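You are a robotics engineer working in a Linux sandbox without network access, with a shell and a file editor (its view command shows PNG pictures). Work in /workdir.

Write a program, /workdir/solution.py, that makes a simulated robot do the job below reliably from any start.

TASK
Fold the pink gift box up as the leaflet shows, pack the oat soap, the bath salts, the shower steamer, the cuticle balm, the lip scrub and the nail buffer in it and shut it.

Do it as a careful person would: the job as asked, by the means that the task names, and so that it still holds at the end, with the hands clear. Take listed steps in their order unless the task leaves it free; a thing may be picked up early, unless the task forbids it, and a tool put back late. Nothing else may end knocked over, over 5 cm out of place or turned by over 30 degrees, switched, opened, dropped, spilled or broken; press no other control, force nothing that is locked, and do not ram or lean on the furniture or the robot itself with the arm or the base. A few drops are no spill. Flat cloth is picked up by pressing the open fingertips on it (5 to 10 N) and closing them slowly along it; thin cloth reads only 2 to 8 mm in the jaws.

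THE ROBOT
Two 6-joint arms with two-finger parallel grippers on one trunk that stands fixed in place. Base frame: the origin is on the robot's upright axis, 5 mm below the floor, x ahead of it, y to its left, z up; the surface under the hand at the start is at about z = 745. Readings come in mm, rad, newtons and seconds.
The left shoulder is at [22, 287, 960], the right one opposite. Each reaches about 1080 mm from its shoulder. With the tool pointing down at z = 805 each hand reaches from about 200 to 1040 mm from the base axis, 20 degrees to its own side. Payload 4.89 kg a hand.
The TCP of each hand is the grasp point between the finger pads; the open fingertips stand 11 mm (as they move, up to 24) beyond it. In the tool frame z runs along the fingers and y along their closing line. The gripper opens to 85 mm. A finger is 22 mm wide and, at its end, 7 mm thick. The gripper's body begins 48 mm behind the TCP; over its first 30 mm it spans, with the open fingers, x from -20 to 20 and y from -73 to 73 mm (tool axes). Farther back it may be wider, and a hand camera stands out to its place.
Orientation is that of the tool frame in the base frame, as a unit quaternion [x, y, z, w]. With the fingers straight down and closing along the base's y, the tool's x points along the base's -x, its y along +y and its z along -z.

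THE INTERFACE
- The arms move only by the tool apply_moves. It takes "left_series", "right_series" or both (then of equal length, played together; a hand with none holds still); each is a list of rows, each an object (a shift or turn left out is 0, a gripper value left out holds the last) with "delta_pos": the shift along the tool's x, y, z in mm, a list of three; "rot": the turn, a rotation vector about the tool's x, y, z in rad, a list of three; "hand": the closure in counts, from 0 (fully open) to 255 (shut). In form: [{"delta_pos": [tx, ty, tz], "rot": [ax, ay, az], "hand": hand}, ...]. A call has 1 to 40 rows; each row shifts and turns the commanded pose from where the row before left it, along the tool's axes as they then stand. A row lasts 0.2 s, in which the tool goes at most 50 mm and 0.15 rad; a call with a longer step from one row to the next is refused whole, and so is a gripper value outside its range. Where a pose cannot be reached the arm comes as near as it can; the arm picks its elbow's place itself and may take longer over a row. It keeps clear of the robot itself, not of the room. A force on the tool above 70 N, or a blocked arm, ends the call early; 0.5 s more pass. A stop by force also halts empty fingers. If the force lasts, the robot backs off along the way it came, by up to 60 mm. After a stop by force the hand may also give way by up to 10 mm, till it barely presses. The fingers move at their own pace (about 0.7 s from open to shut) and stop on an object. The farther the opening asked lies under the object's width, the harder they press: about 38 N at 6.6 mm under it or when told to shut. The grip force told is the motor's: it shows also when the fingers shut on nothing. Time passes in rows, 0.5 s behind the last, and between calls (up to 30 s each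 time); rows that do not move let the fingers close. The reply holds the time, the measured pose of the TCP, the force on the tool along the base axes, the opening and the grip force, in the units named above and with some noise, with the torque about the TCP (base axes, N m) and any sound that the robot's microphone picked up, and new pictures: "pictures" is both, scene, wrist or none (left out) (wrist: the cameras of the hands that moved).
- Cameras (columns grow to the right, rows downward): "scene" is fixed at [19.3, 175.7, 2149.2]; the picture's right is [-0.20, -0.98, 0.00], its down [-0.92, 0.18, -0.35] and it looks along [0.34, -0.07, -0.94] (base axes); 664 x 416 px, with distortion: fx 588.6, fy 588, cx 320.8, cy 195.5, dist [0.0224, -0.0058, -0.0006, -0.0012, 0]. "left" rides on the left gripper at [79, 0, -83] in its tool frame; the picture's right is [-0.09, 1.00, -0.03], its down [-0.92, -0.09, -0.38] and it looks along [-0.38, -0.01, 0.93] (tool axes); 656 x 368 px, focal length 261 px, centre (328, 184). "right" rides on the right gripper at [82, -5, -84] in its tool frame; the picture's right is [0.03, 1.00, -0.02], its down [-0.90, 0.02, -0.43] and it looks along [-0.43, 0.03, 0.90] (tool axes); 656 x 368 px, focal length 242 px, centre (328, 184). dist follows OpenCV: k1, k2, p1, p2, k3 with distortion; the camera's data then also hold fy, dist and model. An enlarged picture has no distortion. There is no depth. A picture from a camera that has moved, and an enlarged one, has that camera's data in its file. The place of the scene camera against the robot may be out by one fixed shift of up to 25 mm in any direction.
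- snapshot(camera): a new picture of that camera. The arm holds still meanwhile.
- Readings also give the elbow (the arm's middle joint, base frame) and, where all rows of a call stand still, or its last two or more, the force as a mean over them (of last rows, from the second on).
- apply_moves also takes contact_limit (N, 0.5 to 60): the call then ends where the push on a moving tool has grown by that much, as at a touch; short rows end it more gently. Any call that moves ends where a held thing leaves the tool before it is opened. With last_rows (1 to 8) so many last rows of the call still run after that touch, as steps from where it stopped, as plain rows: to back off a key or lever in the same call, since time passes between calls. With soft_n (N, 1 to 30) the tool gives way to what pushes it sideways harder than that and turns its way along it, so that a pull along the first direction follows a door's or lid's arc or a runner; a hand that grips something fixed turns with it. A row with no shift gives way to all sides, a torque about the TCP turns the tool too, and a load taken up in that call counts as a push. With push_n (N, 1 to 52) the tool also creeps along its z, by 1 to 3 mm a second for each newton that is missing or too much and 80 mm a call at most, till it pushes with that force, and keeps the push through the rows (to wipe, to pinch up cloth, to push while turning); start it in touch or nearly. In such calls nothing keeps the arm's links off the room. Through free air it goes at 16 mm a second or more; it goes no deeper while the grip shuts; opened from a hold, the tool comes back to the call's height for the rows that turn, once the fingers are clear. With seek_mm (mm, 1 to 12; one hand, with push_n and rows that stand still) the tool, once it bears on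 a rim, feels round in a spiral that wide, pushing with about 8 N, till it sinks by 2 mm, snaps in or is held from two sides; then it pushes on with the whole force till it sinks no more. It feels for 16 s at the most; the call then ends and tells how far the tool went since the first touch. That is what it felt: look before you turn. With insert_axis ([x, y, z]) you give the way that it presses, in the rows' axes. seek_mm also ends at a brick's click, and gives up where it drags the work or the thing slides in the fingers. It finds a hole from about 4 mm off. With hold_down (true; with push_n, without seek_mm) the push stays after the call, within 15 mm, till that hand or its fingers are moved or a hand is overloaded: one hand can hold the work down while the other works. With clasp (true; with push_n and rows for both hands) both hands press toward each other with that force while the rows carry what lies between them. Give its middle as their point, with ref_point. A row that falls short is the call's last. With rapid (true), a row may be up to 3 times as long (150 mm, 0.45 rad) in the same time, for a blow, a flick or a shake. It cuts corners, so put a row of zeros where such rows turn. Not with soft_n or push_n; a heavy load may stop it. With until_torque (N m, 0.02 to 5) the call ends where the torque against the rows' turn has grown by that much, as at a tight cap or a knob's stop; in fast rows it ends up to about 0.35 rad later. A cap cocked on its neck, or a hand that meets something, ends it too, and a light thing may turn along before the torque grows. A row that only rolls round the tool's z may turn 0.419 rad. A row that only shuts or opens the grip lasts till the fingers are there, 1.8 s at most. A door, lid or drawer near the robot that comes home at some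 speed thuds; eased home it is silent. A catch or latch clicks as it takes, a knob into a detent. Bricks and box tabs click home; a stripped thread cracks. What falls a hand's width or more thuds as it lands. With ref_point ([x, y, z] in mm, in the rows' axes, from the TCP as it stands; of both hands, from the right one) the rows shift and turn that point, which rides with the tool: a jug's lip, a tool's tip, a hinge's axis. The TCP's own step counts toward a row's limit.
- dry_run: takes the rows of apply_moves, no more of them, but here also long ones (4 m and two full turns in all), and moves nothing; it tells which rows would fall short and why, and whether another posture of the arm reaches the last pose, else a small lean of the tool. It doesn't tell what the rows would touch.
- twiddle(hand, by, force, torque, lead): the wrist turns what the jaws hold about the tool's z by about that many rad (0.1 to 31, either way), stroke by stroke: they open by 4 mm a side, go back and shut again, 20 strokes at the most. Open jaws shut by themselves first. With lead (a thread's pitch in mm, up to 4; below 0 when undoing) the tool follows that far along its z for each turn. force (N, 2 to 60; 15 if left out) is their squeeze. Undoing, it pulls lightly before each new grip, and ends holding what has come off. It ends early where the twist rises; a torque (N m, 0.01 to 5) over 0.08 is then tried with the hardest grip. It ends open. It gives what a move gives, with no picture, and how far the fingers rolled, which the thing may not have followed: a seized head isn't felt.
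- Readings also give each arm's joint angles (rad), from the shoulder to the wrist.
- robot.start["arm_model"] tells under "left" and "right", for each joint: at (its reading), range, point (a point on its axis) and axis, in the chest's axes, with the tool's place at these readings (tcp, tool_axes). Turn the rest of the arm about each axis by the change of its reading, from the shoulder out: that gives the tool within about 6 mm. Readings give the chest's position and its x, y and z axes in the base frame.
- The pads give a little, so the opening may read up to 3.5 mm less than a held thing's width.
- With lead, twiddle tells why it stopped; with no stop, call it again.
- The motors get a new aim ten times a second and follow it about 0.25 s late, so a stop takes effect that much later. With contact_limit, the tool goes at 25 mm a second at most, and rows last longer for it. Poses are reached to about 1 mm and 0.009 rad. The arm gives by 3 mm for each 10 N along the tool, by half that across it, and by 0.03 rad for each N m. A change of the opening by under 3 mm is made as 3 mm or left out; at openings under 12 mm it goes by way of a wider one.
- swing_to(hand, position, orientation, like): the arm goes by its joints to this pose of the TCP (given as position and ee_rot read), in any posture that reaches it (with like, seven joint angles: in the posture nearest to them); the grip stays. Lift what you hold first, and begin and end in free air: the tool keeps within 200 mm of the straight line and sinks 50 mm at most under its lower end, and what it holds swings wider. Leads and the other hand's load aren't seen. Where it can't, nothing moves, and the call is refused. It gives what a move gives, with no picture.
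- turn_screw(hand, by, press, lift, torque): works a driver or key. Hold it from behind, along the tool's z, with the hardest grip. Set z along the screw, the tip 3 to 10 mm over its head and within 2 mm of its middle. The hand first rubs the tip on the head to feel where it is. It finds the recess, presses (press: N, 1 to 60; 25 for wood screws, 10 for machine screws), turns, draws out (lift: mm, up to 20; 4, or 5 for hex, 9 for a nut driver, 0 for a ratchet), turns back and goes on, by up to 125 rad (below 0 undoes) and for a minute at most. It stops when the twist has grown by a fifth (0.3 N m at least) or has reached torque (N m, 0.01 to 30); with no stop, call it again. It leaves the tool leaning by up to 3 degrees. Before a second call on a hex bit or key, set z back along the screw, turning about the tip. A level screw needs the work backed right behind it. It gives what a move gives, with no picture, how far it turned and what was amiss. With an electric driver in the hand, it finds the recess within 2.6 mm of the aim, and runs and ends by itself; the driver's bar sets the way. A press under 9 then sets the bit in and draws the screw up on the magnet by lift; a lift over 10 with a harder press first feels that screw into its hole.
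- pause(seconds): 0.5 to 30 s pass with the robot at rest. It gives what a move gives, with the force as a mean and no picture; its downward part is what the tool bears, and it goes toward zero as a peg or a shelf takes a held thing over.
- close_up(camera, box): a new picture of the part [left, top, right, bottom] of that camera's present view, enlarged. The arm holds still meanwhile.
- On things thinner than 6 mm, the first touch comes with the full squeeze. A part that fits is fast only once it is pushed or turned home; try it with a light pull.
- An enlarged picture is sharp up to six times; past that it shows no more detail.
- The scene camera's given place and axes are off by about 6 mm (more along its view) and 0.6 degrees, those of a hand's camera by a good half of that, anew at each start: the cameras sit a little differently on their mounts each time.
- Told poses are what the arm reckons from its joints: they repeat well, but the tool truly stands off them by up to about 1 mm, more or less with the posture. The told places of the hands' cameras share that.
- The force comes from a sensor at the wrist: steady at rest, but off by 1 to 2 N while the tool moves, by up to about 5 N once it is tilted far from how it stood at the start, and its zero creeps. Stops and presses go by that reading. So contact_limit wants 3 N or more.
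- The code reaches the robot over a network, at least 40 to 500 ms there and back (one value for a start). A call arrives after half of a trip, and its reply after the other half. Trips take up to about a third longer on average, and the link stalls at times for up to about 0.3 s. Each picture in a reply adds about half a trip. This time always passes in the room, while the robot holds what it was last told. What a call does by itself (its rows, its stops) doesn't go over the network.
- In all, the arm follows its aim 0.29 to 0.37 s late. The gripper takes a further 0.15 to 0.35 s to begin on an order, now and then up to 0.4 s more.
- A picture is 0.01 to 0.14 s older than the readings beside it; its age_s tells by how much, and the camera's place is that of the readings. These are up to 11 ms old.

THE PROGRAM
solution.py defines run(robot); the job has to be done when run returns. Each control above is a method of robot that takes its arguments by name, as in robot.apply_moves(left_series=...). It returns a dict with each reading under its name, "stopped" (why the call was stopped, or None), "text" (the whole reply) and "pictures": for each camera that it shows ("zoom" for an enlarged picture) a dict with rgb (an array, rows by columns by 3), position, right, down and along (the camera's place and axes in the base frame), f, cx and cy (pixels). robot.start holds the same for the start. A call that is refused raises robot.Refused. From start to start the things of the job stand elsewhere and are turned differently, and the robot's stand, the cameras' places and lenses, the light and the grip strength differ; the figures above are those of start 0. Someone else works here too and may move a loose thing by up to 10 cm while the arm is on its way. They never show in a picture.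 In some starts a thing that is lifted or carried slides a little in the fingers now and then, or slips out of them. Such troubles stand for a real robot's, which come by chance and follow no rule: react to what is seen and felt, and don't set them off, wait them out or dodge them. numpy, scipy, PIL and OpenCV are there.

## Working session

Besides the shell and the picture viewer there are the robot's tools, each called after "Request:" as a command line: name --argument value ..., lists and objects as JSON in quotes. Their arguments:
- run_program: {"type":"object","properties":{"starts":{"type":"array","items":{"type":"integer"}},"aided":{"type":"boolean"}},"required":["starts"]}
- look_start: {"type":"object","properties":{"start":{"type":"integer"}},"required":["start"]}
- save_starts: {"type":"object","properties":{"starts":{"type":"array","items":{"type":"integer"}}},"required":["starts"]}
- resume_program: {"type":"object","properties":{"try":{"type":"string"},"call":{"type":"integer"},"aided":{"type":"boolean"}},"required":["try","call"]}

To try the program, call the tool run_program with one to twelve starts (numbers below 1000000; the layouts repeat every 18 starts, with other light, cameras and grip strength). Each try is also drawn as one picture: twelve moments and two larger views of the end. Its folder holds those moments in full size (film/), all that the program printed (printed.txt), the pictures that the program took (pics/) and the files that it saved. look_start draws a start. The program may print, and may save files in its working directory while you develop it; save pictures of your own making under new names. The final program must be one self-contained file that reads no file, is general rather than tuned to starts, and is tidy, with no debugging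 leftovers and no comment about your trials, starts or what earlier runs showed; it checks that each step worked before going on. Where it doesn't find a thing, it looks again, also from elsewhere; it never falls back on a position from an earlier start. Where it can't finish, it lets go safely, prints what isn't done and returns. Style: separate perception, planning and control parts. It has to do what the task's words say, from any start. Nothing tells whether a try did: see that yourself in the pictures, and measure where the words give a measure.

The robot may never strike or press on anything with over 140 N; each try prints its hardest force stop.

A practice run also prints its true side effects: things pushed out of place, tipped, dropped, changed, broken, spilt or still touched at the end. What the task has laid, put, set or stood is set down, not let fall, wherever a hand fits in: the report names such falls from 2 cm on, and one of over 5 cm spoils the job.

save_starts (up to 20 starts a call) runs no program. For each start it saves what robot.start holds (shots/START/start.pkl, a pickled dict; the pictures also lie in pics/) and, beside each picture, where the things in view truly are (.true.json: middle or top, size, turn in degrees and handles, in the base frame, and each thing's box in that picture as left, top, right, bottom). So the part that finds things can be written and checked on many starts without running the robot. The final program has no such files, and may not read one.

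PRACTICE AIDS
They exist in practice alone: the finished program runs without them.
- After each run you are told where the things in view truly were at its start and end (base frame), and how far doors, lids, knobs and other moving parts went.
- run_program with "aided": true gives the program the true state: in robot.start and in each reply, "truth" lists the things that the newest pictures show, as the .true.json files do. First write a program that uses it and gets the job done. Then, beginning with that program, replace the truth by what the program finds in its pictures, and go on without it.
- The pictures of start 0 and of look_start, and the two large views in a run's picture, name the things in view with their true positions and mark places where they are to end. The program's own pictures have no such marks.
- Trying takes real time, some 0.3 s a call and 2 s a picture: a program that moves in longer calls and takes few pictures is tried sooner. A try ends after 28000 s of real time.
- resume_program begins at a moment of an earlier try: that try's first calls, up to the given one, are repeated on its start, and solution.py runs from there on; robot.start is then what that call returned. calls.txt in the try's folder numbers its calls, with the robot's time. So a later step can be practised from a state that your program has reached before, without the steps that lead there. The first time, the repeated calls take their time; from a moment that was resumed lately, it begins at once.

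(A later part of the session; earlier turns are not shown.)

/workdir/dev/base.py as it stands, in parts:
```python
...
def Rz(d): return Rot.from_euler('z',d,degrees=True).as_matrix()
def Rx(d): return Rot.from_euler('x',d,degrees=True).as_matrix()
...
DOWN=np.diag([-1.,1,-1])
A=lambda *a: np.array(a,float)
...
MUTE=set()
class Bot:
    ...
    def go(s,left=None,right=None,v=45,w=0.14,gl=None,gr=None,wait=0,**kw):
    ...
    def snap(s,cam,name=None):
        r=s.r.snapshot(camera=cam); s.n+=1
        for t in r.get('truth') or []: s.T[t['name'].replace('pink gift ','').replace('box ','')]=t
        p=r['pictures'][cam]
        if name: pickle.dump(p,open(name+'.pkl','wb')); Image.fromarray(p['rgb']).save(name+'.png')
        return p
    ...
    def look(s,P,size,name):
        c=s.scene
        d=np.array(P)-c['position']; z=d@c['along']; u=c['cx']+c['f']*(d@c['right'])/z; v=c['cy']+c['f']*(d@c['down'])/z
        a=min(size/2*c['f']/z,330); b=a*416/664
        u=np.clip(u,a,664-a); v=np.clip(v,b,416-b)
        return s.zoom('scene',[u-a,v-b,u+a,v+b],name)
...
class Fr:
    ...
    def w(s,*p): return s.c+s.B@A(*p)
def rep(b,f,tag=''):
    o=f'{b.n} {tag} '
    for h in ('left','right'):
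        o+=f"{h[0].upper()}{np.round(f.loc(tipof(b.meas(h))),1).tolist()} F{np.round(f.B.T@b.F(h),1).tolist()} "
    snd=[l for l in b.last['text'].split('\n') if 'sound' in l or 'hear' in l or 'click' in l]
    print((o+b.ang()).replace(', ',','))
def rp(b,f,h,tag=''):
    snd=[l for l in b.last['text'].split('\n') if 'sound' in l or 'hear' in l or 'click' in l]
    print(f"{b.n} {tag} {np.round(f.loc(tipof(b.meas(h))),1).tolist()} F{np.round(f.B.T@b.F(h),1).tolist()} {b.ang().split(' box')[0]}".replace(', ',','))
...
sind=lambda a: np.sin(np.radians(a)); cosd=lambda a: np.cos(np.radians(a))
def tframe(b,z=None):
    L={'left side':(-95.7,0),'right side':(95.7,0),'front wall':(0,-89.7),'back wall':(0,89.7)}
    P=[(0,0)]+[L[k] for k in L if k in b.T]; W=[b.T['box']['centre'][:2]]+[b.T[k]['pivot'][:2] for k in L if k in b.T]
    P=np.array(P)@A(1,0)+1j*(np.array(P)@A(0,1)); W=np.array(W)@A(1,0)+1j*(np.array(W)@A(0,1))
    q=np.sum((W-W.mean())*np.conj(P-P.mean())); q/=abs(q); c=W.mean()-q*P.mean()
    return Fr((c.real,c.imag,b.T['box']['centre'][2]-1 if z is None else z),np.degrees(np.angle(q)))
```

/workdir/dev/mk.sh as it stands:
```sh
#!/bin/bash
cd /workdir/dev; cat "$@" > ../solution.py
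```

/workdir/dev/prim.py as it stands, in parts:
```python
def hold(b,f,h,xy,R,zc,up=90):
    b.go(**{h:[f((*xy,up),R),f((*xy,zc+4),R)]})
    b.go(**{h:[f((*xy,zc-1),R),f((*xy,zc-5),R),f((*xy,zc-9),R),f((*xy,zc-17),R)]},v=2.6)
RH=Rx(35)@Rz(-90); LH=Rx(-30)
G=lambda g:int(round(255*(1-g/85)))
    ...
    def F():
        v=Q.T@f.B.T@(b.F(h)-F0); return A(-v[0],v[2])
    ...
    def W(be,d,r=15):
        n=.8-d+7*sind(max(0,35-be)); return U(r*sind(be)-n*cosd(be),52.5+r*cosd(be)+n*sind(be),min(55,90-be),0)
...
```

View /tmp/a.png

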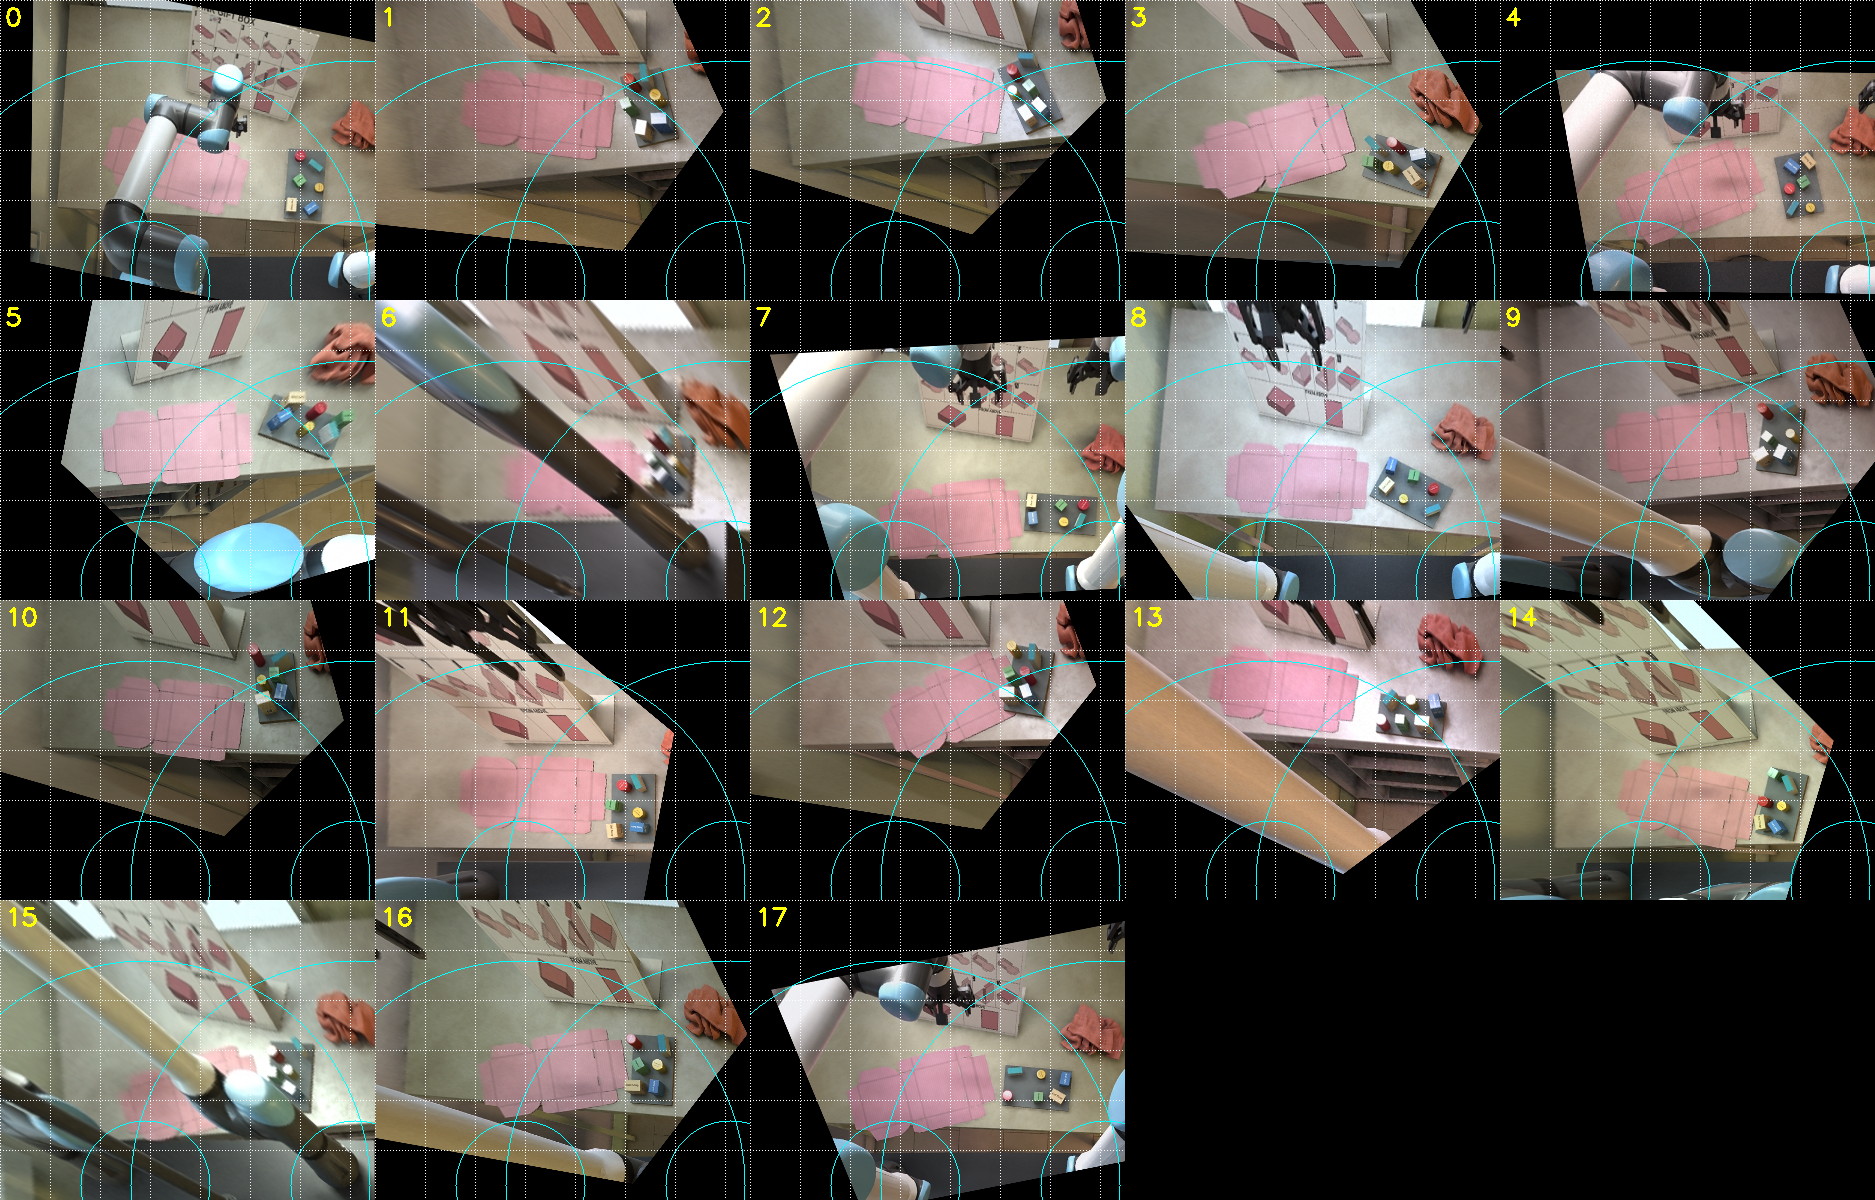

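```bash
cd /workdir
cat > dev/e3.py <<'E'
def run(robot):
    b=Bot(robot); b.scene=b.snap('scene'); b.snap('left'); b.snap('right')
    MUTE.update(['left front ear','right front ear','front wall','inner wall','wall top'])
    f=tframe(b); b.go(left=f((0,272,110),Rz(0)),gl=255,gr=255); hold(b,f,'right',(0,172),RH,4,110)
    for sx in (-1,1):
        Q=Rz(90+90*sx); flip=sx>0; off=A(11 if flip else -11,0,24); d=33.7
        P=lambda x,z: f(A(sx*92.3,272,0)+Q@A(x,0,z),Q@Rz(180*flip),off)
        b.go(left=[P(-30,70),P(-30,30)]+[P(-d*cosd(a)-.8*sind(a),.8+d*sind(a)-.8*cosd(a)) for a in np.linspace(75,158,6)],wait=60); rp(b,f,'left','over')
        b.go(left=[P(d*.5,d),P(-10,70)]); rp(b,f,'left','off')
    T=Rx(50)@Rz(-90); P=lambda u,g: f((-95.9,-20,25+u),T,g=G(g))
    b.go(right=[f((0,172,100),RH),P(70,30)],left=[f((0,272,150),Rz(0)),f((0,330,330),Rz(-90))],pictures='wrist'); f=tframe(b)
    b.go(right=P(0,30)); b.go(right=P(0,0),wait=3); p0,R0=b.cmd['right']; piv=f.w(0,89.7,.75)
    def tip(a):
        Q=f.B@Rx(-a)@f.B.T; return piv+Q@(p0-piv)+A(0,0,min(a/10,1.5)),Q@R0
    b.go(right=[tip(a) for a in range(8,49,8)]); rp(b,f,'right','tip')
    b.go(right=[tip(a) for a in range(56,89,8)]); rp(b,f,'right','tip')
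    b.go(right=[tip(a) for a in range(80,-1,-8)]); rp(b,f,'right','back')
    b.go(right=P(0,30),wait=3); b.go(right=P(70,30),pictures='both'); rep(b,f,'free')
E
dev/mk.sh base.py prim.py e3.py
```

```text
(no output)
```

Request:
resume_program --try "042_start9" --call 201 --aided true

```text
start 9: the program crashed; ended at 547 s after 17 calls; force stops 0; side effects: gift box left side is still touched; picture: runs/044_start9/film.png
truly, at the start (base frame, mm): pink gift box middle [640.0, 192.0, 736.0], turned 6.0 degrees; oat soap middle [556.0, -88.0, 752.0], turned 32.0 degrees; pink gift box inside top [639.0, 193.0, 737.0], turned 6.0 degrees; bath salts middle [559.0, -170.0, 754.0], turned 64.0 degrees; shower steamer middle [621.0, -116.0, 753.0], turned -39.0 degrees; cuticle balm middle [635.0, -201.0, 751.0], turned 93.0 degrees; lip scrub middle [730.0, -97.0, 753.0], turned -72.0 degrees; nail buffer middle [740.0, -189.0, 752.0], turned 29.0 degrees; gift board middle [639.0, -139.0, 738.0], turned -98.0 degrees; pink gift box left side middle [518.0, 179.0, 736.0], turned to 0.0 degrees (shut 90.0, open 0.0); pink gift box left back ear middle [507.0, 294.0, 736.0], turned to 0.0 degrees (shut 90.0, open 0.0); pink gift box back wall middle [628.0, 307.0, 736.0], turned to -0.0 degrees (shut 90.0, open 0.0); pink gift box left front ear middle [530.0, 64.0, 736.0], turned to -0.0 degrees (shut 90.0, open 0.0); pink gift box front wall middle [651.0, 77.0, 736.0], turned to -0.0 degrees (shut 90.0, open 0.0); pink gift box left lid wing middle [503.0, 411.0, 736.0], turned to 0.0 degrees (shut 90.0, open 0.0); pink gift box wall top middle [654.0, 48.0, 736.0], turned to -0.0 degrees (shut 90.0, open 0.0)
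truly, at the end (base frame, mm): pink gift box middle [645.0, 250.0, 822.0], turned 4.0 degrees; oat soap middle [556.0, -88.0, 752.0], turned 32.0 degrees; pink gift box inside top [645.0, 251.0, 821.0], turned 4.0 degrees; bath salts middle [559.0, -170.0, 754.0], turned 64.0 degrees; shower steamer middle [621.0, -116.0, 753.0], turned -39.0 degrees; cuticle balm middle [635.0, -201.0, 751.0], turned 93.0 degrees; lip scrub middle [730.0, -97.0, 753.0], turned -72.0 degrees; nail buffer middle [740.0, -189.0, 752.0], turned 29.0 degrees; pink gift box left side middle [547.0, 268.0, 831.0], turned to 90.7 degrees (shut 90.0, open 0.0); pink gift box inner wall middle [645.0, 244.0, 910.0], turned to 88.0 degrees (shut 90.0, open 0.0); pink gift box front wall middle [645.0, 242.0, 915.0], turned to 89.5 degrees (shut 90.0, open 0.0); pink gift box left back ear middle [574.0, 300.0, 749.0], turned to 90.8 degrees (shut 90.0, open 0.0); pink gift box back wall middle [641.0, 308.0, 737.0], turned to 67.7 degrees (shut 90.0, open 0.0); pink gift box left lid wing middle [542.0, 418.0, 757.0], turned to 93.1 degrees (shut 90.0, open 0.0); pink gift box right side middle [739.0, 281.0, 831.0], turned to 90.3 degrees (shut 90.0, open 0.0); pink gift box right back ear middle [709.0, 309.0, 751.0], turned to 91.9 degrees (shut 90.0, open 0.0)
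truly, parts that move: pink gift box left side turns from 90 (shut) to 0 (open) degrees: 0 at the start, 0 to 90.7 on the way, 90.7 at the end; pink gift box left back ear turns from 90 (shut) to 0 (open) degrees: 0 at the start, 0 to 91.6 on the way, 90.8 at the end; pink gift box back wall turns from 90 (shut) to 0 (open) degrees: -0 at the start, -0.1 to 67.7 on the way, 67.7 at the end; pink gift box left front ear turns from 90 (shut) to 0 (open) degrees: -0 at the start, -0 to -0 on the way, -0 at the end; pink gift box front wall turns from 90 (shut) to 0 (open) degrees: -0 at the start, -0 to 89.5 on the way, 89.5 at the end; pink gift box left lid wing turns from 90 (shut) to 0 (open) degrees: 0 at the start, 0 to 155.6 on the way, 93.1 at the end; pink gift box wall top turns from 90 (shut) to 0 (open) degrees: -0 at the start, -0 to 91.2 on the way, 91.2 at the end; pink gift box right back ear turns from 90 (shut) to 0 (open) degrees: 91.9 at the start, 91.9 to 91.9 on the way, 91.9 at the end
CLEAR 5 11
8 over [-73.9,272.9,15.5] F[0.0,0.8,2.2] rbe=92 lbe=92 rlw=67 lf=96 llw=156 rs=90 ls=90
9 off [-112.9,272.8,70.1] F[-0.6,-0.2,-0.1] rbe=92 lbe=92 rlw=67 lf=96 llw=93 rs=90 ls=90
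CLEAR 10 10
11 over [72.5,273.0,14.3] F[2.0,-0.2,1.3] rbe=92 lbe=92 rlw=158 lf=96 llw=93 rs=90 ls=90
12 off [113.3,273.4,69.8] F[0.1,0.3,0.0] rbe=92 lbe=92 rlw=95 lf=96 llw=93 rs=90 ls=90
CLEAR 13 10
16 tip [-95.3,34.5,102.1] F[0.1,0.1,2.7] bw=46 rbe=92 lbe=91 rlw=95 lf=96 llw=93 rs=90 ls=91
CLEAR 17 6
time: 546.7
left_position: [629.5, 521.0, 1088.3]
left_ee_rot: [0.685, 0.728, 0.001, 0.0]
left_ft_force: [-0.6, -0.3, -0.1]
left_wrist_torque: [0.05, -0.08, 0.0]
left_finger_gap: 0.0
left_grasp_force: 23.7
left_joint angles: [-0.408, 0.175, 0.0, 1.52, 1.695, 1.571, -1.918]
left_elbow: [130.2, 443.0, 1379.0]
right_position: [547.6, 267.6, 872.1]
right_ee_rot: [0.678, 0.717, -0.113, 0.121]
right_ft_
Traceback (most recent call last):
  File "solution.py", line 272, in run
    b.go(right=[tip(a) for a in range(56,89,8)]); rp(b,f,'right','tip')
    ~~~~^^^^^^^^^^^^^^^^^^^^^^^^^^^^^^^^^^^^^^^^
  File "solution.py", line 77, in go
    if np.linalg.norm(s.meas(h)[0]-s.cmd[h][0])>22: print(s.last['text'][:400]); raise RuntimeError('short')
                                                                                 ^^^^^^^^^^^^^^^^^^^^^^^^^^^
RuntimeError: short
```

```bash
cd /workdir && tail -3 runs/044_start9/calls.txt; cat > dev/e3.py <<'E'
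def run(robot):
    b=Bot(robot); b.scene=b.snap('scene'); b.snap('left'); b.snap('right')
    MUTE.update(['left front ear','right front ear','front wall','inner wall','wall top'])
    f=tframe(b); T=Rx(50)@Rz(-90); P=lambda u,g: f((-95.9,-20,25+u),T,g=G(g))
    b.go(left=(A(400,520,1050),DOWN))
    p0,R0=b.cmd['right']; piv=f.w(0,89.7,.75)
    def tip(a):
        Q=f.B@Rx(-a)@f.B.T; return piv+Q@(p0-piv)+A(0,0,min(a/10,1.5)),Q@R0
    b.go(right=[tip(a) for a in range(8,89,8)]); rp(b,f,'right','tip')
    b.go(right=[tip(a) for a in range(80,-1,-8)]); rp(b,f,'right','back')
    b.go(right=P(0,30),wait=3); b.go(right=P(70,30),pictures='both'); rep(b,f,'free')
E
dev/mk.sh base.py prim.py e3.py
```

```text
216 543.1 s apply_moves
217 545.1 s apply_moves
218 546.7 s apply_moves
```

Request:
resume_program --try "044_start9" --call 219 --aided true

```text
refused: call: 1 to 218 in that try
```

Request:
resume_program --try "044_start9" --call 216 --aided true

```text
start 9: the program crashed; ended at 550 s after 5 calls; force stops 0; side effects: gift box left side is still touched; picture: runs/045_start9/film.png
truly, at the start (base frame, mm): pink gift box middle [640.0, 192.0, 736.0], turned 6.0 degrees; oat soap middle [556.0, -88.0, 752.0], turned 32.0 degrees; pink gift box inside top [639.0, 193.0, 737.0], turned 6.0 degrees; bath salts middle [559.0, -170.0, 754.0], turned 64.0 degrees; shower steamer middle [621.0, -116.0, 753.0], turned -39.0 degrees; cuticle balm middle [635.0, -201.0, 751.0], turned 93.0 degrees; lip scrub middle [730.0, -97.0, 753.0], turned -72.0 degrees; nail buffer middle [740.0, -189.0, 752.0], turned 29.0 degrees; gift board middle [639.0, -139.0, 738.0], turned -98.0 degrees; pink gift box left side middle [518.0, 179.0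, 736.0], turned to 0.0 degrees (shut 90.0, open 0.0); pink gift box left back ear middle [507.0, 294.0, 736.0], turned to 0.0 degrees (shut 90.0, open 0.0); pink gift box back wall middle [628.0, 307.0, 736.0], turned to -0.0 degrees (shut 90.0, open 0.0); pink gift box left front ear middle [530.0, 64.0, 736.0], turned to -0.0 degrees (shut 90.0, open 0.0); pink gift box front wall middle [651.0, 77.0, 736.0], turned to -0.0 degrees (shut 90.0, open 0.0); pink gift box left lid wing middle [503.0, 411.0, 736.0], turned to 0.0 degrees (shut 90.0, open 0.0); pink gift box wall top middle [654.0, 48.0, 736.0], turned to -0.0 degrees (shut 90.0, open 0.0)
truly, at the end (base frame, mm): pink gift box middle [644.0, 250.0, 822.0], turned 3.0 degrees; oat soap middle [556.0, -88.0, 752.0], turned 32.0 degrees; pink gift box inside top [644.0, 251.0, 821.0], turned 3.0 degrees; bath salts middle [559.0, -170.0, 754.0], turned 64.0 degrees; shower steamer middle [621.0, -116.0, 753.0], turned -39.0 degrees; cuticle balm middle [635.0, -201.0, 751.0], turned 93.0 degrees; lip scrub middle [730.0, -97.0, 753.0], turned -72.0 degrees; nail buffer middle [740.0, -189.0, 752.0], turned 29.0 degrees; pink gift box left side middle [547.0, 268.0, 830.0], turned to 90.6 degrees (shut 90.0, open 0.0); pink gift box inner wall middle [643.0, 244.0, 910.0], turned to 88.0 degrees (shut 90.0, open 0.0); pink gift box front wall middle [643.0, 242.0, 915.0], turned to 89.5 degrees (shut 90.0, open 0.0); pink gift box left back ear middle [574.0, 300.0, 749.0], turned to 90.8 degrees (shut 90.0, open 0.0); pink gift box back wall middle [642.0, 308.0, 738.0], turned to 68.8 degrees (shut 90.0, open 0.0); pink gift box left lid wing middle [543.0, 418.0, 757.0], turned to 93.1 degrees (shut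 90.0, open 0.0); pink gift box right side middle [738.0, 280.0, 832.0], turned to 90.3 degrees (shut 90.0, open 0.0); pink gift box right back ear middle [710.0, 308.0, 751.0], turned to 91.8 degrees (shut 90.0, open 0.0)
truly, parts that move: pink gift box left side turns from 90 (shut) to 0 (open) degrees: 0 at the start, 0 to 90.6 on the way, 90.6 at the end; pink gift box left back ear turns from 90 (shut) to 0 (open) degrees: 0 at the start, 0 to 91.6 on the way, 90.8 at the end; pink gift box back wall turns from 90 (shut) to 0 (open) degrees: -0 at the start, -0.1 to 68.8 on the way, 68.8 at the end; pink gift box left front ear turns from 90 (shut) to 0 (open) degrees: -0 at the start, -0 to -0 on the way, -0 at the end; pink gift box front wall turns from 90 (shut) to 0 (open) degrees: -0 at the start, -0 to 89.5 on the way, 89.5 at the end; pink gift box left lid wing turns from 90 (shut) to 0 (open) degrees: 0 at the start, 0 to 155.6 on the way, 93.1 at the end; pink gift box wall top turns from 90 (shut) to 0 (open) degrees: -0 at the start, -0 to 91.2 on the way, 91.2 at the end; pink gift box right back ear turns from 90 (shut) to 0 (open) degrees: 91.9 at the start, 91.8 to 91.9 on the way, 91.8 at the end
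time: 549.9
left_position: [399.8, 521.2, 1049.7]
left_ee_rot: [0.004, 1.0, 0.0, -0.002]
left_ft_force: [0.5, -0.7, 1.0]
left_wrist_torque: [0.1, 0.08, -0.03]
left_finger_gap: 0.0
left_grasp_force: 23.6
left_joint angles: [-0.675, -0.38, 0.0, 2.112, 1.728, 1.573, -0.682]
left_elbow: [-59.2, 315.9, 1355.1]
right_position: [546.5, 268.3, 871.6]
right_ee_rot: [0.679, 0.714, -0.112, 0.124]
right_ft_fo
Traceback (most recent call last):
  File "solution.py", line 265, in run
    b.go(right=[tip(a) for a in range(8,89,8)]); rp(b,f,'right','tip')
    ~~~~^^^^^^^^^^^^^^^^^^^^^^^^^^^^^^^^^^^^^^^
  File "solution.py", line 77, in go
    if np.linalg.norm(s.meas(h)[0]-s.cmd[h][0])>22: print(s.last['text'][:400]); raise RuntimeError('short')
                                                                                 ^^^^^^^^^^^^^^^^^^^^^^^^^^^
RuntimeError: short
```

```bash
cd /workdir && cat > dev/kin.py <<'E'
import numpy as np
from scipy.spatial.transform import Rotation as Rot
def ik(h,p,R):
    s=1 if h=='left' else -1; B=np.array([60,420*s,960.])
    z=R[:,2]; W=p-242*z-B; rad=np.hypot(*W[:2])
    az=np.arctan2(W[1],W[0])+s*np.arcsin(min(1,134/rad))
    u=np.array([np.cos(az),np.sin(az),0]); n=np.array([-np.sin(az),np.cos(az),0])
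    a=np.cross(z,n); a/=np.linalg.norm(a)
    w1=W-100*a+134*s*n; d=np.linalg.norm(w1)
    q3=np.arccos(np.clip((d*d-425**2-392**2)/(2*425*392),-1,1))
    q2=np.arctan2(w1@u,w1[2])-np.arctan2(392*np.sin(q3),425+392*np.cos(q3))
    q6=np.arctan2(np.cross(a,-R[:,0])@-z,a@-R[:,0])*s
    q5=np.arccos(z@n*s)
    return d,np.round([-s*az,q2,q3,q5,q6],3)
if __name__=='__main__':
    Q=lambda *q: Rot.from_quat(q).as_matrix()
    print(ik('left',np.array([399.8, 521.2, 1049.7]),Q(0.004, 1.0, 0.0, -0.002)),[-0.675, -0.38, 0.0, 2.112, 1.728, 1.573, -0.682])
    print(ik('left',np.array([629.5, 521.0, 1088.3]),Q(0.685, 0.728, 0.001, 0.0)),[-0.408, 0.175, 0.0, 1.52, 1.695, 1.571, -1.918])
    print(ik('right',np.array([624.6, -235.5, 980.8]),Q(0,1,0,0)),[0.089, 0.274, 0.0, 1.679, 1.953, 1.571, 0.089])
    print(ik('right',np.array([546.5, 268.3, 871.6]),Q(0.679, 0.714, -0.112, 0.124)))
E
python3 dev/kin.py
```

```text
(np.float64(403.4690665152987), array([-0.675, -0.38 ,  2.111,  1.568, -0.683])) [-0.675, -0.38, 0.0, 2.112, 1.728, 1.573, -0.682]
(np.float64(592.1671574055797), array([-0.409,  0.173,  1.522,  1.57 , -1.919])) [-0.408, 0.175, 0.0, 1.52, 1.695, 1.571, -1.918]
(np.float64(546.0654900228753), array([0.088, 0.274, 1.679, 1.571, 0.088])) [0.089, 0.274, 0.0, 1.679, 1.953, 1.571, 0.089]
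(np.float64(815.4160218753269), array([0.863, 1.308, 0.125, 1.336, 2.413]))
```

```bash
cd /workdir
sed -i 's/A(0,0,min(a\/10,1.5))/f.B@A(0,-180*sind(a),min(a\/10,1.5))/' dev/e3.py; dev/mk.sh base.py prim.py e3.py
```

```text
(no output)
```

Request:
resume_program --try "044_start9" --call 216 --aided true

```text
start 9: the program ran to its end; ended at 558 s after 8 calls; force stops 0; side effects: none; picture: runs/046_start9/film.png
truly, at the start (base frame, mm): pink gift box middle [640.0, 192.0, 736.0], turned 6.0 degrees; oat soap middle [556.0, -88.0, 752.0], turned 32.0 degrees; pink gift box inside top [639.0, 193.0, 737.0], turned 6.0 degrees; bath salts middle [559.0, -170.0, 754.0], turned 64.0 degrees; shower steamer middle [621.0, -116.0, 753.0], turned -39.0 degrees; cuticle balm middle [635.0, -201.0, 751.0], turned 93.0 degrees; lip scrub middle [730.0, -97.0, 753.0], turned -72.0 degrees; nail buffer middle [740.0, -189.0, 752.0], turned 29.0 degrees; gift board middle [639.0, -139.0, 738.0], turned -98.0 degrees; pink gift box left side middle [518.0, 179.0, 736.0], turned to 0.0 degrees (shut 90.0, open 0.0); pink gift box left back ear middle [507.0, 294.0, 736.0], turned to 0.0 degrees (shut 90.0, open 0.0); pink gift box back wall middle [628.0, 307.0, 736.0], turned to -0.0 degrees (shut 90.0, open 0.0); pink gift box left front ear middle [530.0, 64.0, 736.0], turned to -0.0 degrees (shut 90.0, open 0.0); pink gift box front wall middle [651.0, 77.0, 736.0], turned to -0.0 degrees (shut 90.0, open 0.0); pink gift box left lid wing middle [503.0, 411.0, 736.0], turned to 0.0 degrees (shut 90.0, open 0.0); pink gift box wall top middle [654.0, 48.0, 736.0], turned to -0.0 degrees (shut 90.0, open 0.0)
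truly, at the end (base frame, mm): pink gift box middle [647.0, 191.0, 736.0], turned 3.0 degrees; oat soap middle [556.0, -88.0, 752.0], turned 32.0 degrees; pink gift box inside top [647.0, 192.0, 737.0], turned 3.0 degrees; bath salts middle [559.0, -170.0, 754.0], turned 64.0 degrees; shower steamer middle [621.0, -116.0, 753.0], turned -39.0 degrees; cuticle balm middle [635.0, -201.0, 751.0], turned 93.0 degrees; lip scrub middle [730.0, -97.0, 753.0], turned -72.0 degrees; nail buffer middle [740.0, -189.0, 752.0], turned 29.0 degrees; pink gift box left side middle [551.0, 186.0, 762.0], turned to 90.5 degrees (shut 90.0, open 0.0); pink gift box wall top middle [652.0, 104.0, 788.0], turned to 91.2 degrees (shut 90.0, open 0.0); pink gift box inner wall middle [652.0, 107.0, 763.0], turned to 88.0 degrees (shut 90.0, open 0.0); pink gift box front wall middle [652.0, 102.0, 763.0], turned to 89.5 degrees (shut 90.0, open 0.0); pink gift box left back ear middle [574.0, 274.0, 762.0], turned to 90.6 degrees (shut 90.0, open 0.0); pink gift box back wall middle [640.0, 305.0, 746.0], turned to 20.9 degrees (shut 90.0, open 0.0); pink gift box right side middle [743.0, 197.0, 763.0], turned to 90.3 degrees (shut 90.0, open 0.0); pink gift box right back ear middle [710.0, 281.0, 762.0], turned to 91.8 degrees (shut 90.0, open 0.0)
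truly, parts that move: pink gift box left side turns from 90 (shut) to 0 (open) degrees: 0 at the start, 0 to 90.5 on the way, 90.5 at the end; pink gift box left back ear turns from 90 (shut) to 0 (open) degrees: 0 at the start, 0 to 91.6 on the way, 90.6 at the end; pink gift box back wall turns from 90 (shut) to 0 (open) degrees: -0 at the start, -0 to 88 on the way, 20.9 at the end; pink gift box left front ear turns from 90 (shut) to 0 (open) degrees: -0 at the start, -0 to -0 on the way, -0 at the end; pink gift box front wall turns from 90 (shut) to 0 (open) degrees: -0 at the start, -0 to 89.5 on the way, 89.5 at the end; pink gift box left lid wing turns from 90 (shut) to 0 (open) degrees: 0 at the start, 0 to 93.1 on the way, 93 at the end; pink gift box wall top turns from 90 (shut) to 0 (open) degrees: -0 at the start, -0 to 91.2 on the way, 91.2 at the end; pink gift box right side turns from 90 (shut) to 0 (open) degrees: 90.3 at the start, 90.3 to 90.3 on the way, 90.3 at the end
5 tip [-95.5,-68.6,112.2] F[-0.1,0.3,2.2] ls=90 lbe=91 bw=88 rs=90 rbe=92 llw=93 lf=95 rlw=95
6 back [-96.4,-20.3,27.5] F[2.0,1.0,2.2] ls=90 lbe=91 bw=21 rs=90 rbe=92 llw=93 lid=-2 lf=95 rlw=95
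8 free L[-228.0,343.9,290.7] F[-0.1,-0.1,-0.5] R[-96.0,-20.6,95.2] F[0.9,1.8,1.5] ls=90 lbe=91 bw=21 rs=90 rbe=92 llw=93 lid=-2 lf=95 rlw=95 box=[647.0,191.0,736.0],3.0,0
```

```bash
cd /workdir && cp dev/e3.py dev/e3_tip.py; tail -1 runs/046_start9/calls.txt; cat > dev/e3.py <<'E'
def run(robot):
    b=Bot(robot); b.scene=b.snap('scene'); b.snap('left'); b.snap('right')
    MUTE.update(['left front ear','right front ear','front wall','inner wall','wall top'])
    f=Fr((647,191.5,735),3.1)
    L=lambda y,z,t: f((0,y,z),Rx(-t)@Rz(-90),(-11,0,24),255)
    S=lambda y,z: f((0,y,z),Rx(35)@Rz(90),(-11,0,24),255)
    def see(t):
        b.snap('scene'); rp(b,f,'left',t)
    b.go(left=[L(330,200,0),L(325,120,25),L(325,45,25),L(285,45,25)],right=[f((0,-100,120),Rx(30)),S(-100,80),S(-100,30),S(-91,30)])
    b.go(left=[L(89.7+200*cosd(a),200*sind(a),25) for a in (25,40,60,80,90)],v=25); see('up')
    K=lambda lam,r=146: L(89.7-r*sind(lam)+cosd(lam),52.3+r*cosd(lam)+sind(lam),25)
    b.go(left=[K(l) for l in (10,20,30)],v=15); see('30')
    b.go(left=[K(l) for l in (40,50,60)],v=15); see('60')
    b.go(right=[S(-95,60),S(-81.5,57),S(-81.5,55.5)],v=15)
    for lam in (70,75,80):
        b.go(left=K(lam),v=6); see(f'l{lam}')
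    b.go(right=S(-110,70))
    for lam in (86,90,92):
        b.go(left=K(lam),v=4); see(f'l{lam}')
        if np.linalg.norm(b.F('left'))>25: break
    b.look(f.w(0,0,30),400,'pressed')
    b.go(left=L(-40,250,0),wait=10); see('free'); b.look(f.w(0,0,30),400,'free')
E
dev/mk.sh base.py prim.py e3.py
```

```text
224 557.7 s apply_moves
```

Request:
resume_program --try "046_start9" --call 224 --aided true

```text
start 9: the program crashed; ended at 585 s after 19 calls; force stops 0; side effects: gift box lid is still touched; picture: runs/047_start9/film.png
truly, at the start (base frame, mm): pink gift box middle [640.0, 192.0, 736.0], turned 6.0 degrees; oat soap middle [556.0, -88.0, 752.0], turned 32.0 degrees; pink gift box inside top [639.0, 193.0, 737.0], turned 6.0 degrees; bath salts middle [559.0, -170.0, 754.0], turned 64.0 degrees; shower steamer middle [621.0, -116.0, 753.0], turned -39.0 degrees; cuticle balm middle [635.0, -201.0, 751.0], turned 93.0 degrees; lip scrub middle [730.0, -97.0, 753.0], turned -72.0 degrees; nail buffer middle [740.0, -189.0, 752.0], turned 29.0 degrees; gift board middle [639.0, -139.0, 738.0], turned -98.0 degrees; pink gift box left side middle [518.0, 179.0, 736.0], turned to 0.0 degrees (shut 90.0, open 0.0); pink gift box left back ear middle [507.0, 294.0, 736.0], turned to 0.0 degrees (shut 90.0, open 0.0); pink gift box back wall middle [628.0, 307.0, 736.0], turned to -0.0 degrees (shut 90.0, open 0.0); pink gift box left front ear middle [530.0, 64.0, 736.0], turned to -0.0 degrees (shut 90.0, open 0.0); pink gift box front wall middle [651.0, 77.0, 736.0], turned to -0.0 degrees (shut 90.0, open 0.0); pink gift box left lid wing middle [503.0, 411.0, 736.0], turned to 0.0 degrees (shut 90.0, open 0.0); pink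 gift box wall top middle [654.0, 48.0, 736.0], turned to -0.0 degrees (shut 90.0, open 0.0)
truly, at the end (base frame, mm): pink gift box middle [646.0, 195.0, 736.0], turned 4.0 degrees; oat soap middle [556.0, -88.0, 752.0], turned 32.0 degrees; pink gift box inside top [646.0, 196.0, 737.0], turned 4.0 degrees; bath salts middle [559.0, -170.0, 754.0], turned 64.0 degrees; shower steamer middle [621.0, -116.0, 753.0], turned -39.0 degrees; cuticle balm middle [635.0, -201.0, 751.0], turned 93.0 degrees; lip scrub middle [730.0, -97.0, 753.0], turned -72.0 degrees; nail buffer middle [740.0, -189.0, 752.0], turned 29.0 degrees; pink gift box lid flap middle [652.0, 114.0, 810.0], turned to 95.6 degrees (shut 90.0, open 0.0); pink gift box lid middle [646.0, 200.0, 810.0], turned to 74.7 degrees (shut 90.0, open 0.0); pink gift box wall top middle [652.0, 107.0, 788.0], turned to 97.3 degrees (shut 90.0, open 0.0); pink gift box front wall middle [652.0, 105.0, 763.0], turned to 89.5 degrees (shut 90.0, open 0.0); pink gift box inner wall middle [652.0, 110.0, 762.0], turned to 83.0 degrees (shut 90.0, open 0.0); pink gift box right lid wing middle [737.0, 198.0, 791.0], turned to 94.6 degrees (shut 90.0, open 0.0); pink gift box left lid wing middle [555.0, 185.0, 791.0], turned to 93.0 degrees (shut 90.0, open 0.0); pink gift box right side middle [742.0, 201.0, 762.0], turned to 90.2 degrees (shut 90.0, open 0.0)
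truly, parts that move: pink gift box left side turns from 90 (shut) to 0 (open) degrees: 0 at the start, 0 to 90.5 on the way, 90.5 at the end; pink gift box left back ear turns from 90 (shut) to 0 (open) degrees: 0 at the start, 0 to 91.6 on the way, 90.6 at the end; pink gift box back wall turns from 90 (shut) to 0 (open) degrees: -0 at the start, -0 to 88 on the way, 20.9 at the end; pink gift box left front ear turns from 90 (shut) to 0 (open) degrees: -0 at the start, -0 to -0 on the way, -0 at the end; pink gift box front wall turns from 90 (shut) to 0 (open) degrees: -0 at the start, -0 to 90.4 on the way, 89.5 at the end; pink gift box left lid wing turns from 90 (shut) to 0 (open) degrees: 0 at the start, 0 to 93.1 on the way, 93 at the end; pink gift box wall top turns from 90 (shut) to 0 (open) degrees: -0 at the start, -0 to 97.3 on the way, 97.3 at the end; pink gift box right side turns from 90 (shut) to 0 (open) degrees: 90.3 at the start, 90.2 to 90.3 on the way, 90.2 at the end
6 up [0.0,98.7,198.0] F[-0.3,0.8,-0.8] ls=90 lbe=91 bw=21 rs=90 rbe=92 lf=95 lid=6 rlw=95 llw=93
8 30 [0.0,26.6,177.8] F[-0.4,0.9,0.0] ls=90 lbe=91 bw=21 rs=90 rbe=92 lf=95 lid=29 rlw=95 llw=93
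10 60 [0.7,-27.6,123.9] F[-0.9,1.6,0.0] ls=90 lbe=91 bw=21 rs=90 rbe=92 lf=95 lid=59 rlw=95 llw=93
13 l70 [0.3,-38.5,101.6] F[-0.6,0.6,1.0] ls=90 lbe=91 bw=21 rs=90 rbe=92 lf=95 lid=70 rlw=95 llw=93
15 l75 [0.7,-41.2,91.2] F[-2.7,3.9,5.1] ls=90 lbe=91 bw=21 rs=90 rbe=92 lf=96 lid=75 rlw=95 llw=93
17 l80 [0.7,-41.5,90.2] F[-7.9,10.4,30.6] ls=90 lbe=91 bw=21 rs=90 rbe=92 lf=96 lid=75 rlw=95 llw=93
time: 584.8
left_position: [649.3, 159.9, 846.7]
left_ee_rot: [0.672, 0.708, -0.146, 0.161]
left_ft_force: [-17.2, 13.2, 65.3]
left_wrist_torque: [0.29, 0.31, 0.13]
left_finger_gap: 0.0
left_grasp_force: 20.0
left_joint angles: [0.04, 0.508, 0.0, 1.829, 2.391, 1.136, -1.466]
left_elbow: [265.9, 405.1, 1331.0]
right_position: [653.7, 59.6, 818.2]
right_ee_rot: [0.69, -0.657, -0.22, -0.208]
right_ft
Traceback (most recent call last):
  File "solution.py", line 275, in run
    b.go(left=K(lam),v=4); see(f'l{lam}')
    ~~~~^^^^^^^^^^^^^^^^^
  File "solution.py", line 77, in go
    if np.linalg.norm(s.meas(h)[0]-s.cmd[h][0])>22: print(s.last['text'][:400]); raise RuntimeError('short')
                                                                                 ^^^^^^^^^^^^^^^^^^^^^^^^^^^
RuntimeError: short
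```

View /workdir/runs/047_start9/film.png

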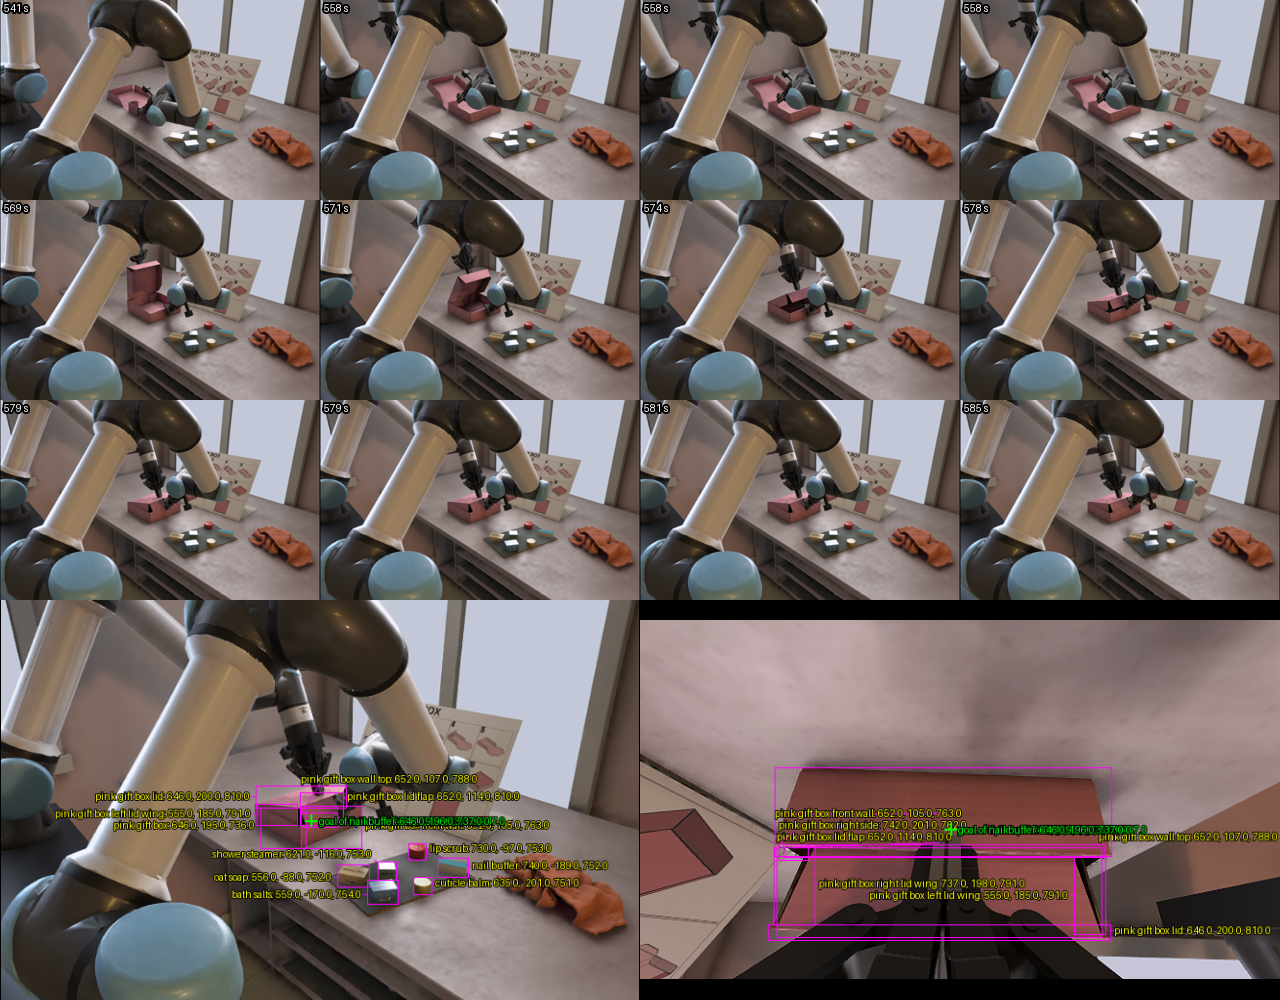

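```bash
cd /workdir
cat > dev/e3.py <<'E'
def run(robot):
    b=Bot(robot); b.scene=b.snap('scene'); b.snap('left'); b.snap('right')
    MUTE.update(['left front ear','right front ear','front wall','inner wall','wall top'])
    f=Fr((647,191.5,735),3.1)
    L=lambda y,z,t: f((0,y,z),Rx(-t)@Rz(-90),(-11,0,24),255)
    S=lambda y,z: f((0,y,z),Rx(30)@Rz(90),(1,0,24),255)
    def see(t):
        b.snap('scene'); rep(b,f,t)
    b.go(left=[L(330,200,0),L(325,120,25),L(325,45,25)],right=[f((0,-100,120),Rx(30)),S(-90.5,80),S(-90.5,57)])
    b.go(right=[S(-90.5,53.8),S(-89.8,51)],v=2); see('hold')
    b.go(left=[L(285,45,25)]+[L(89.7+200*cosd(a),200*sind(a),25) for a in (25,40,60,80,90)],v=25)
    K=lambda lam,r=146: L(89.7-r*sind(lam)+cosd(lam),52.3+r*cosd(lam)+sind(lam),25)
    b.go(left=[K(l) for l in (10,20,30,40,50,60)],v=15); see('60')
    for lam in (70,75,78,81):
        b.go(left=K(lam),v=6); see(f'l{lam}')
        if np.linalg.norm(b.F('left'))>15: return
    b.go(right=S(-110,80))
    for lam in (86,89,90.5,92):
        b.go(left=K(lam),v=4); see(f'l{lam}')
        if np.linalg.norm(b.F('left'))>20: break
    b.look(f.w(0,0,30),400,'pressed')
    b.go(left=L(-40,250,0),right=S(-250,150),wait=10); see('free'); b.look(f.w(0,0,30),400,'free')
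E
dev/mk.sh base.py prim.py e3.py
```

```text
(no output)
```

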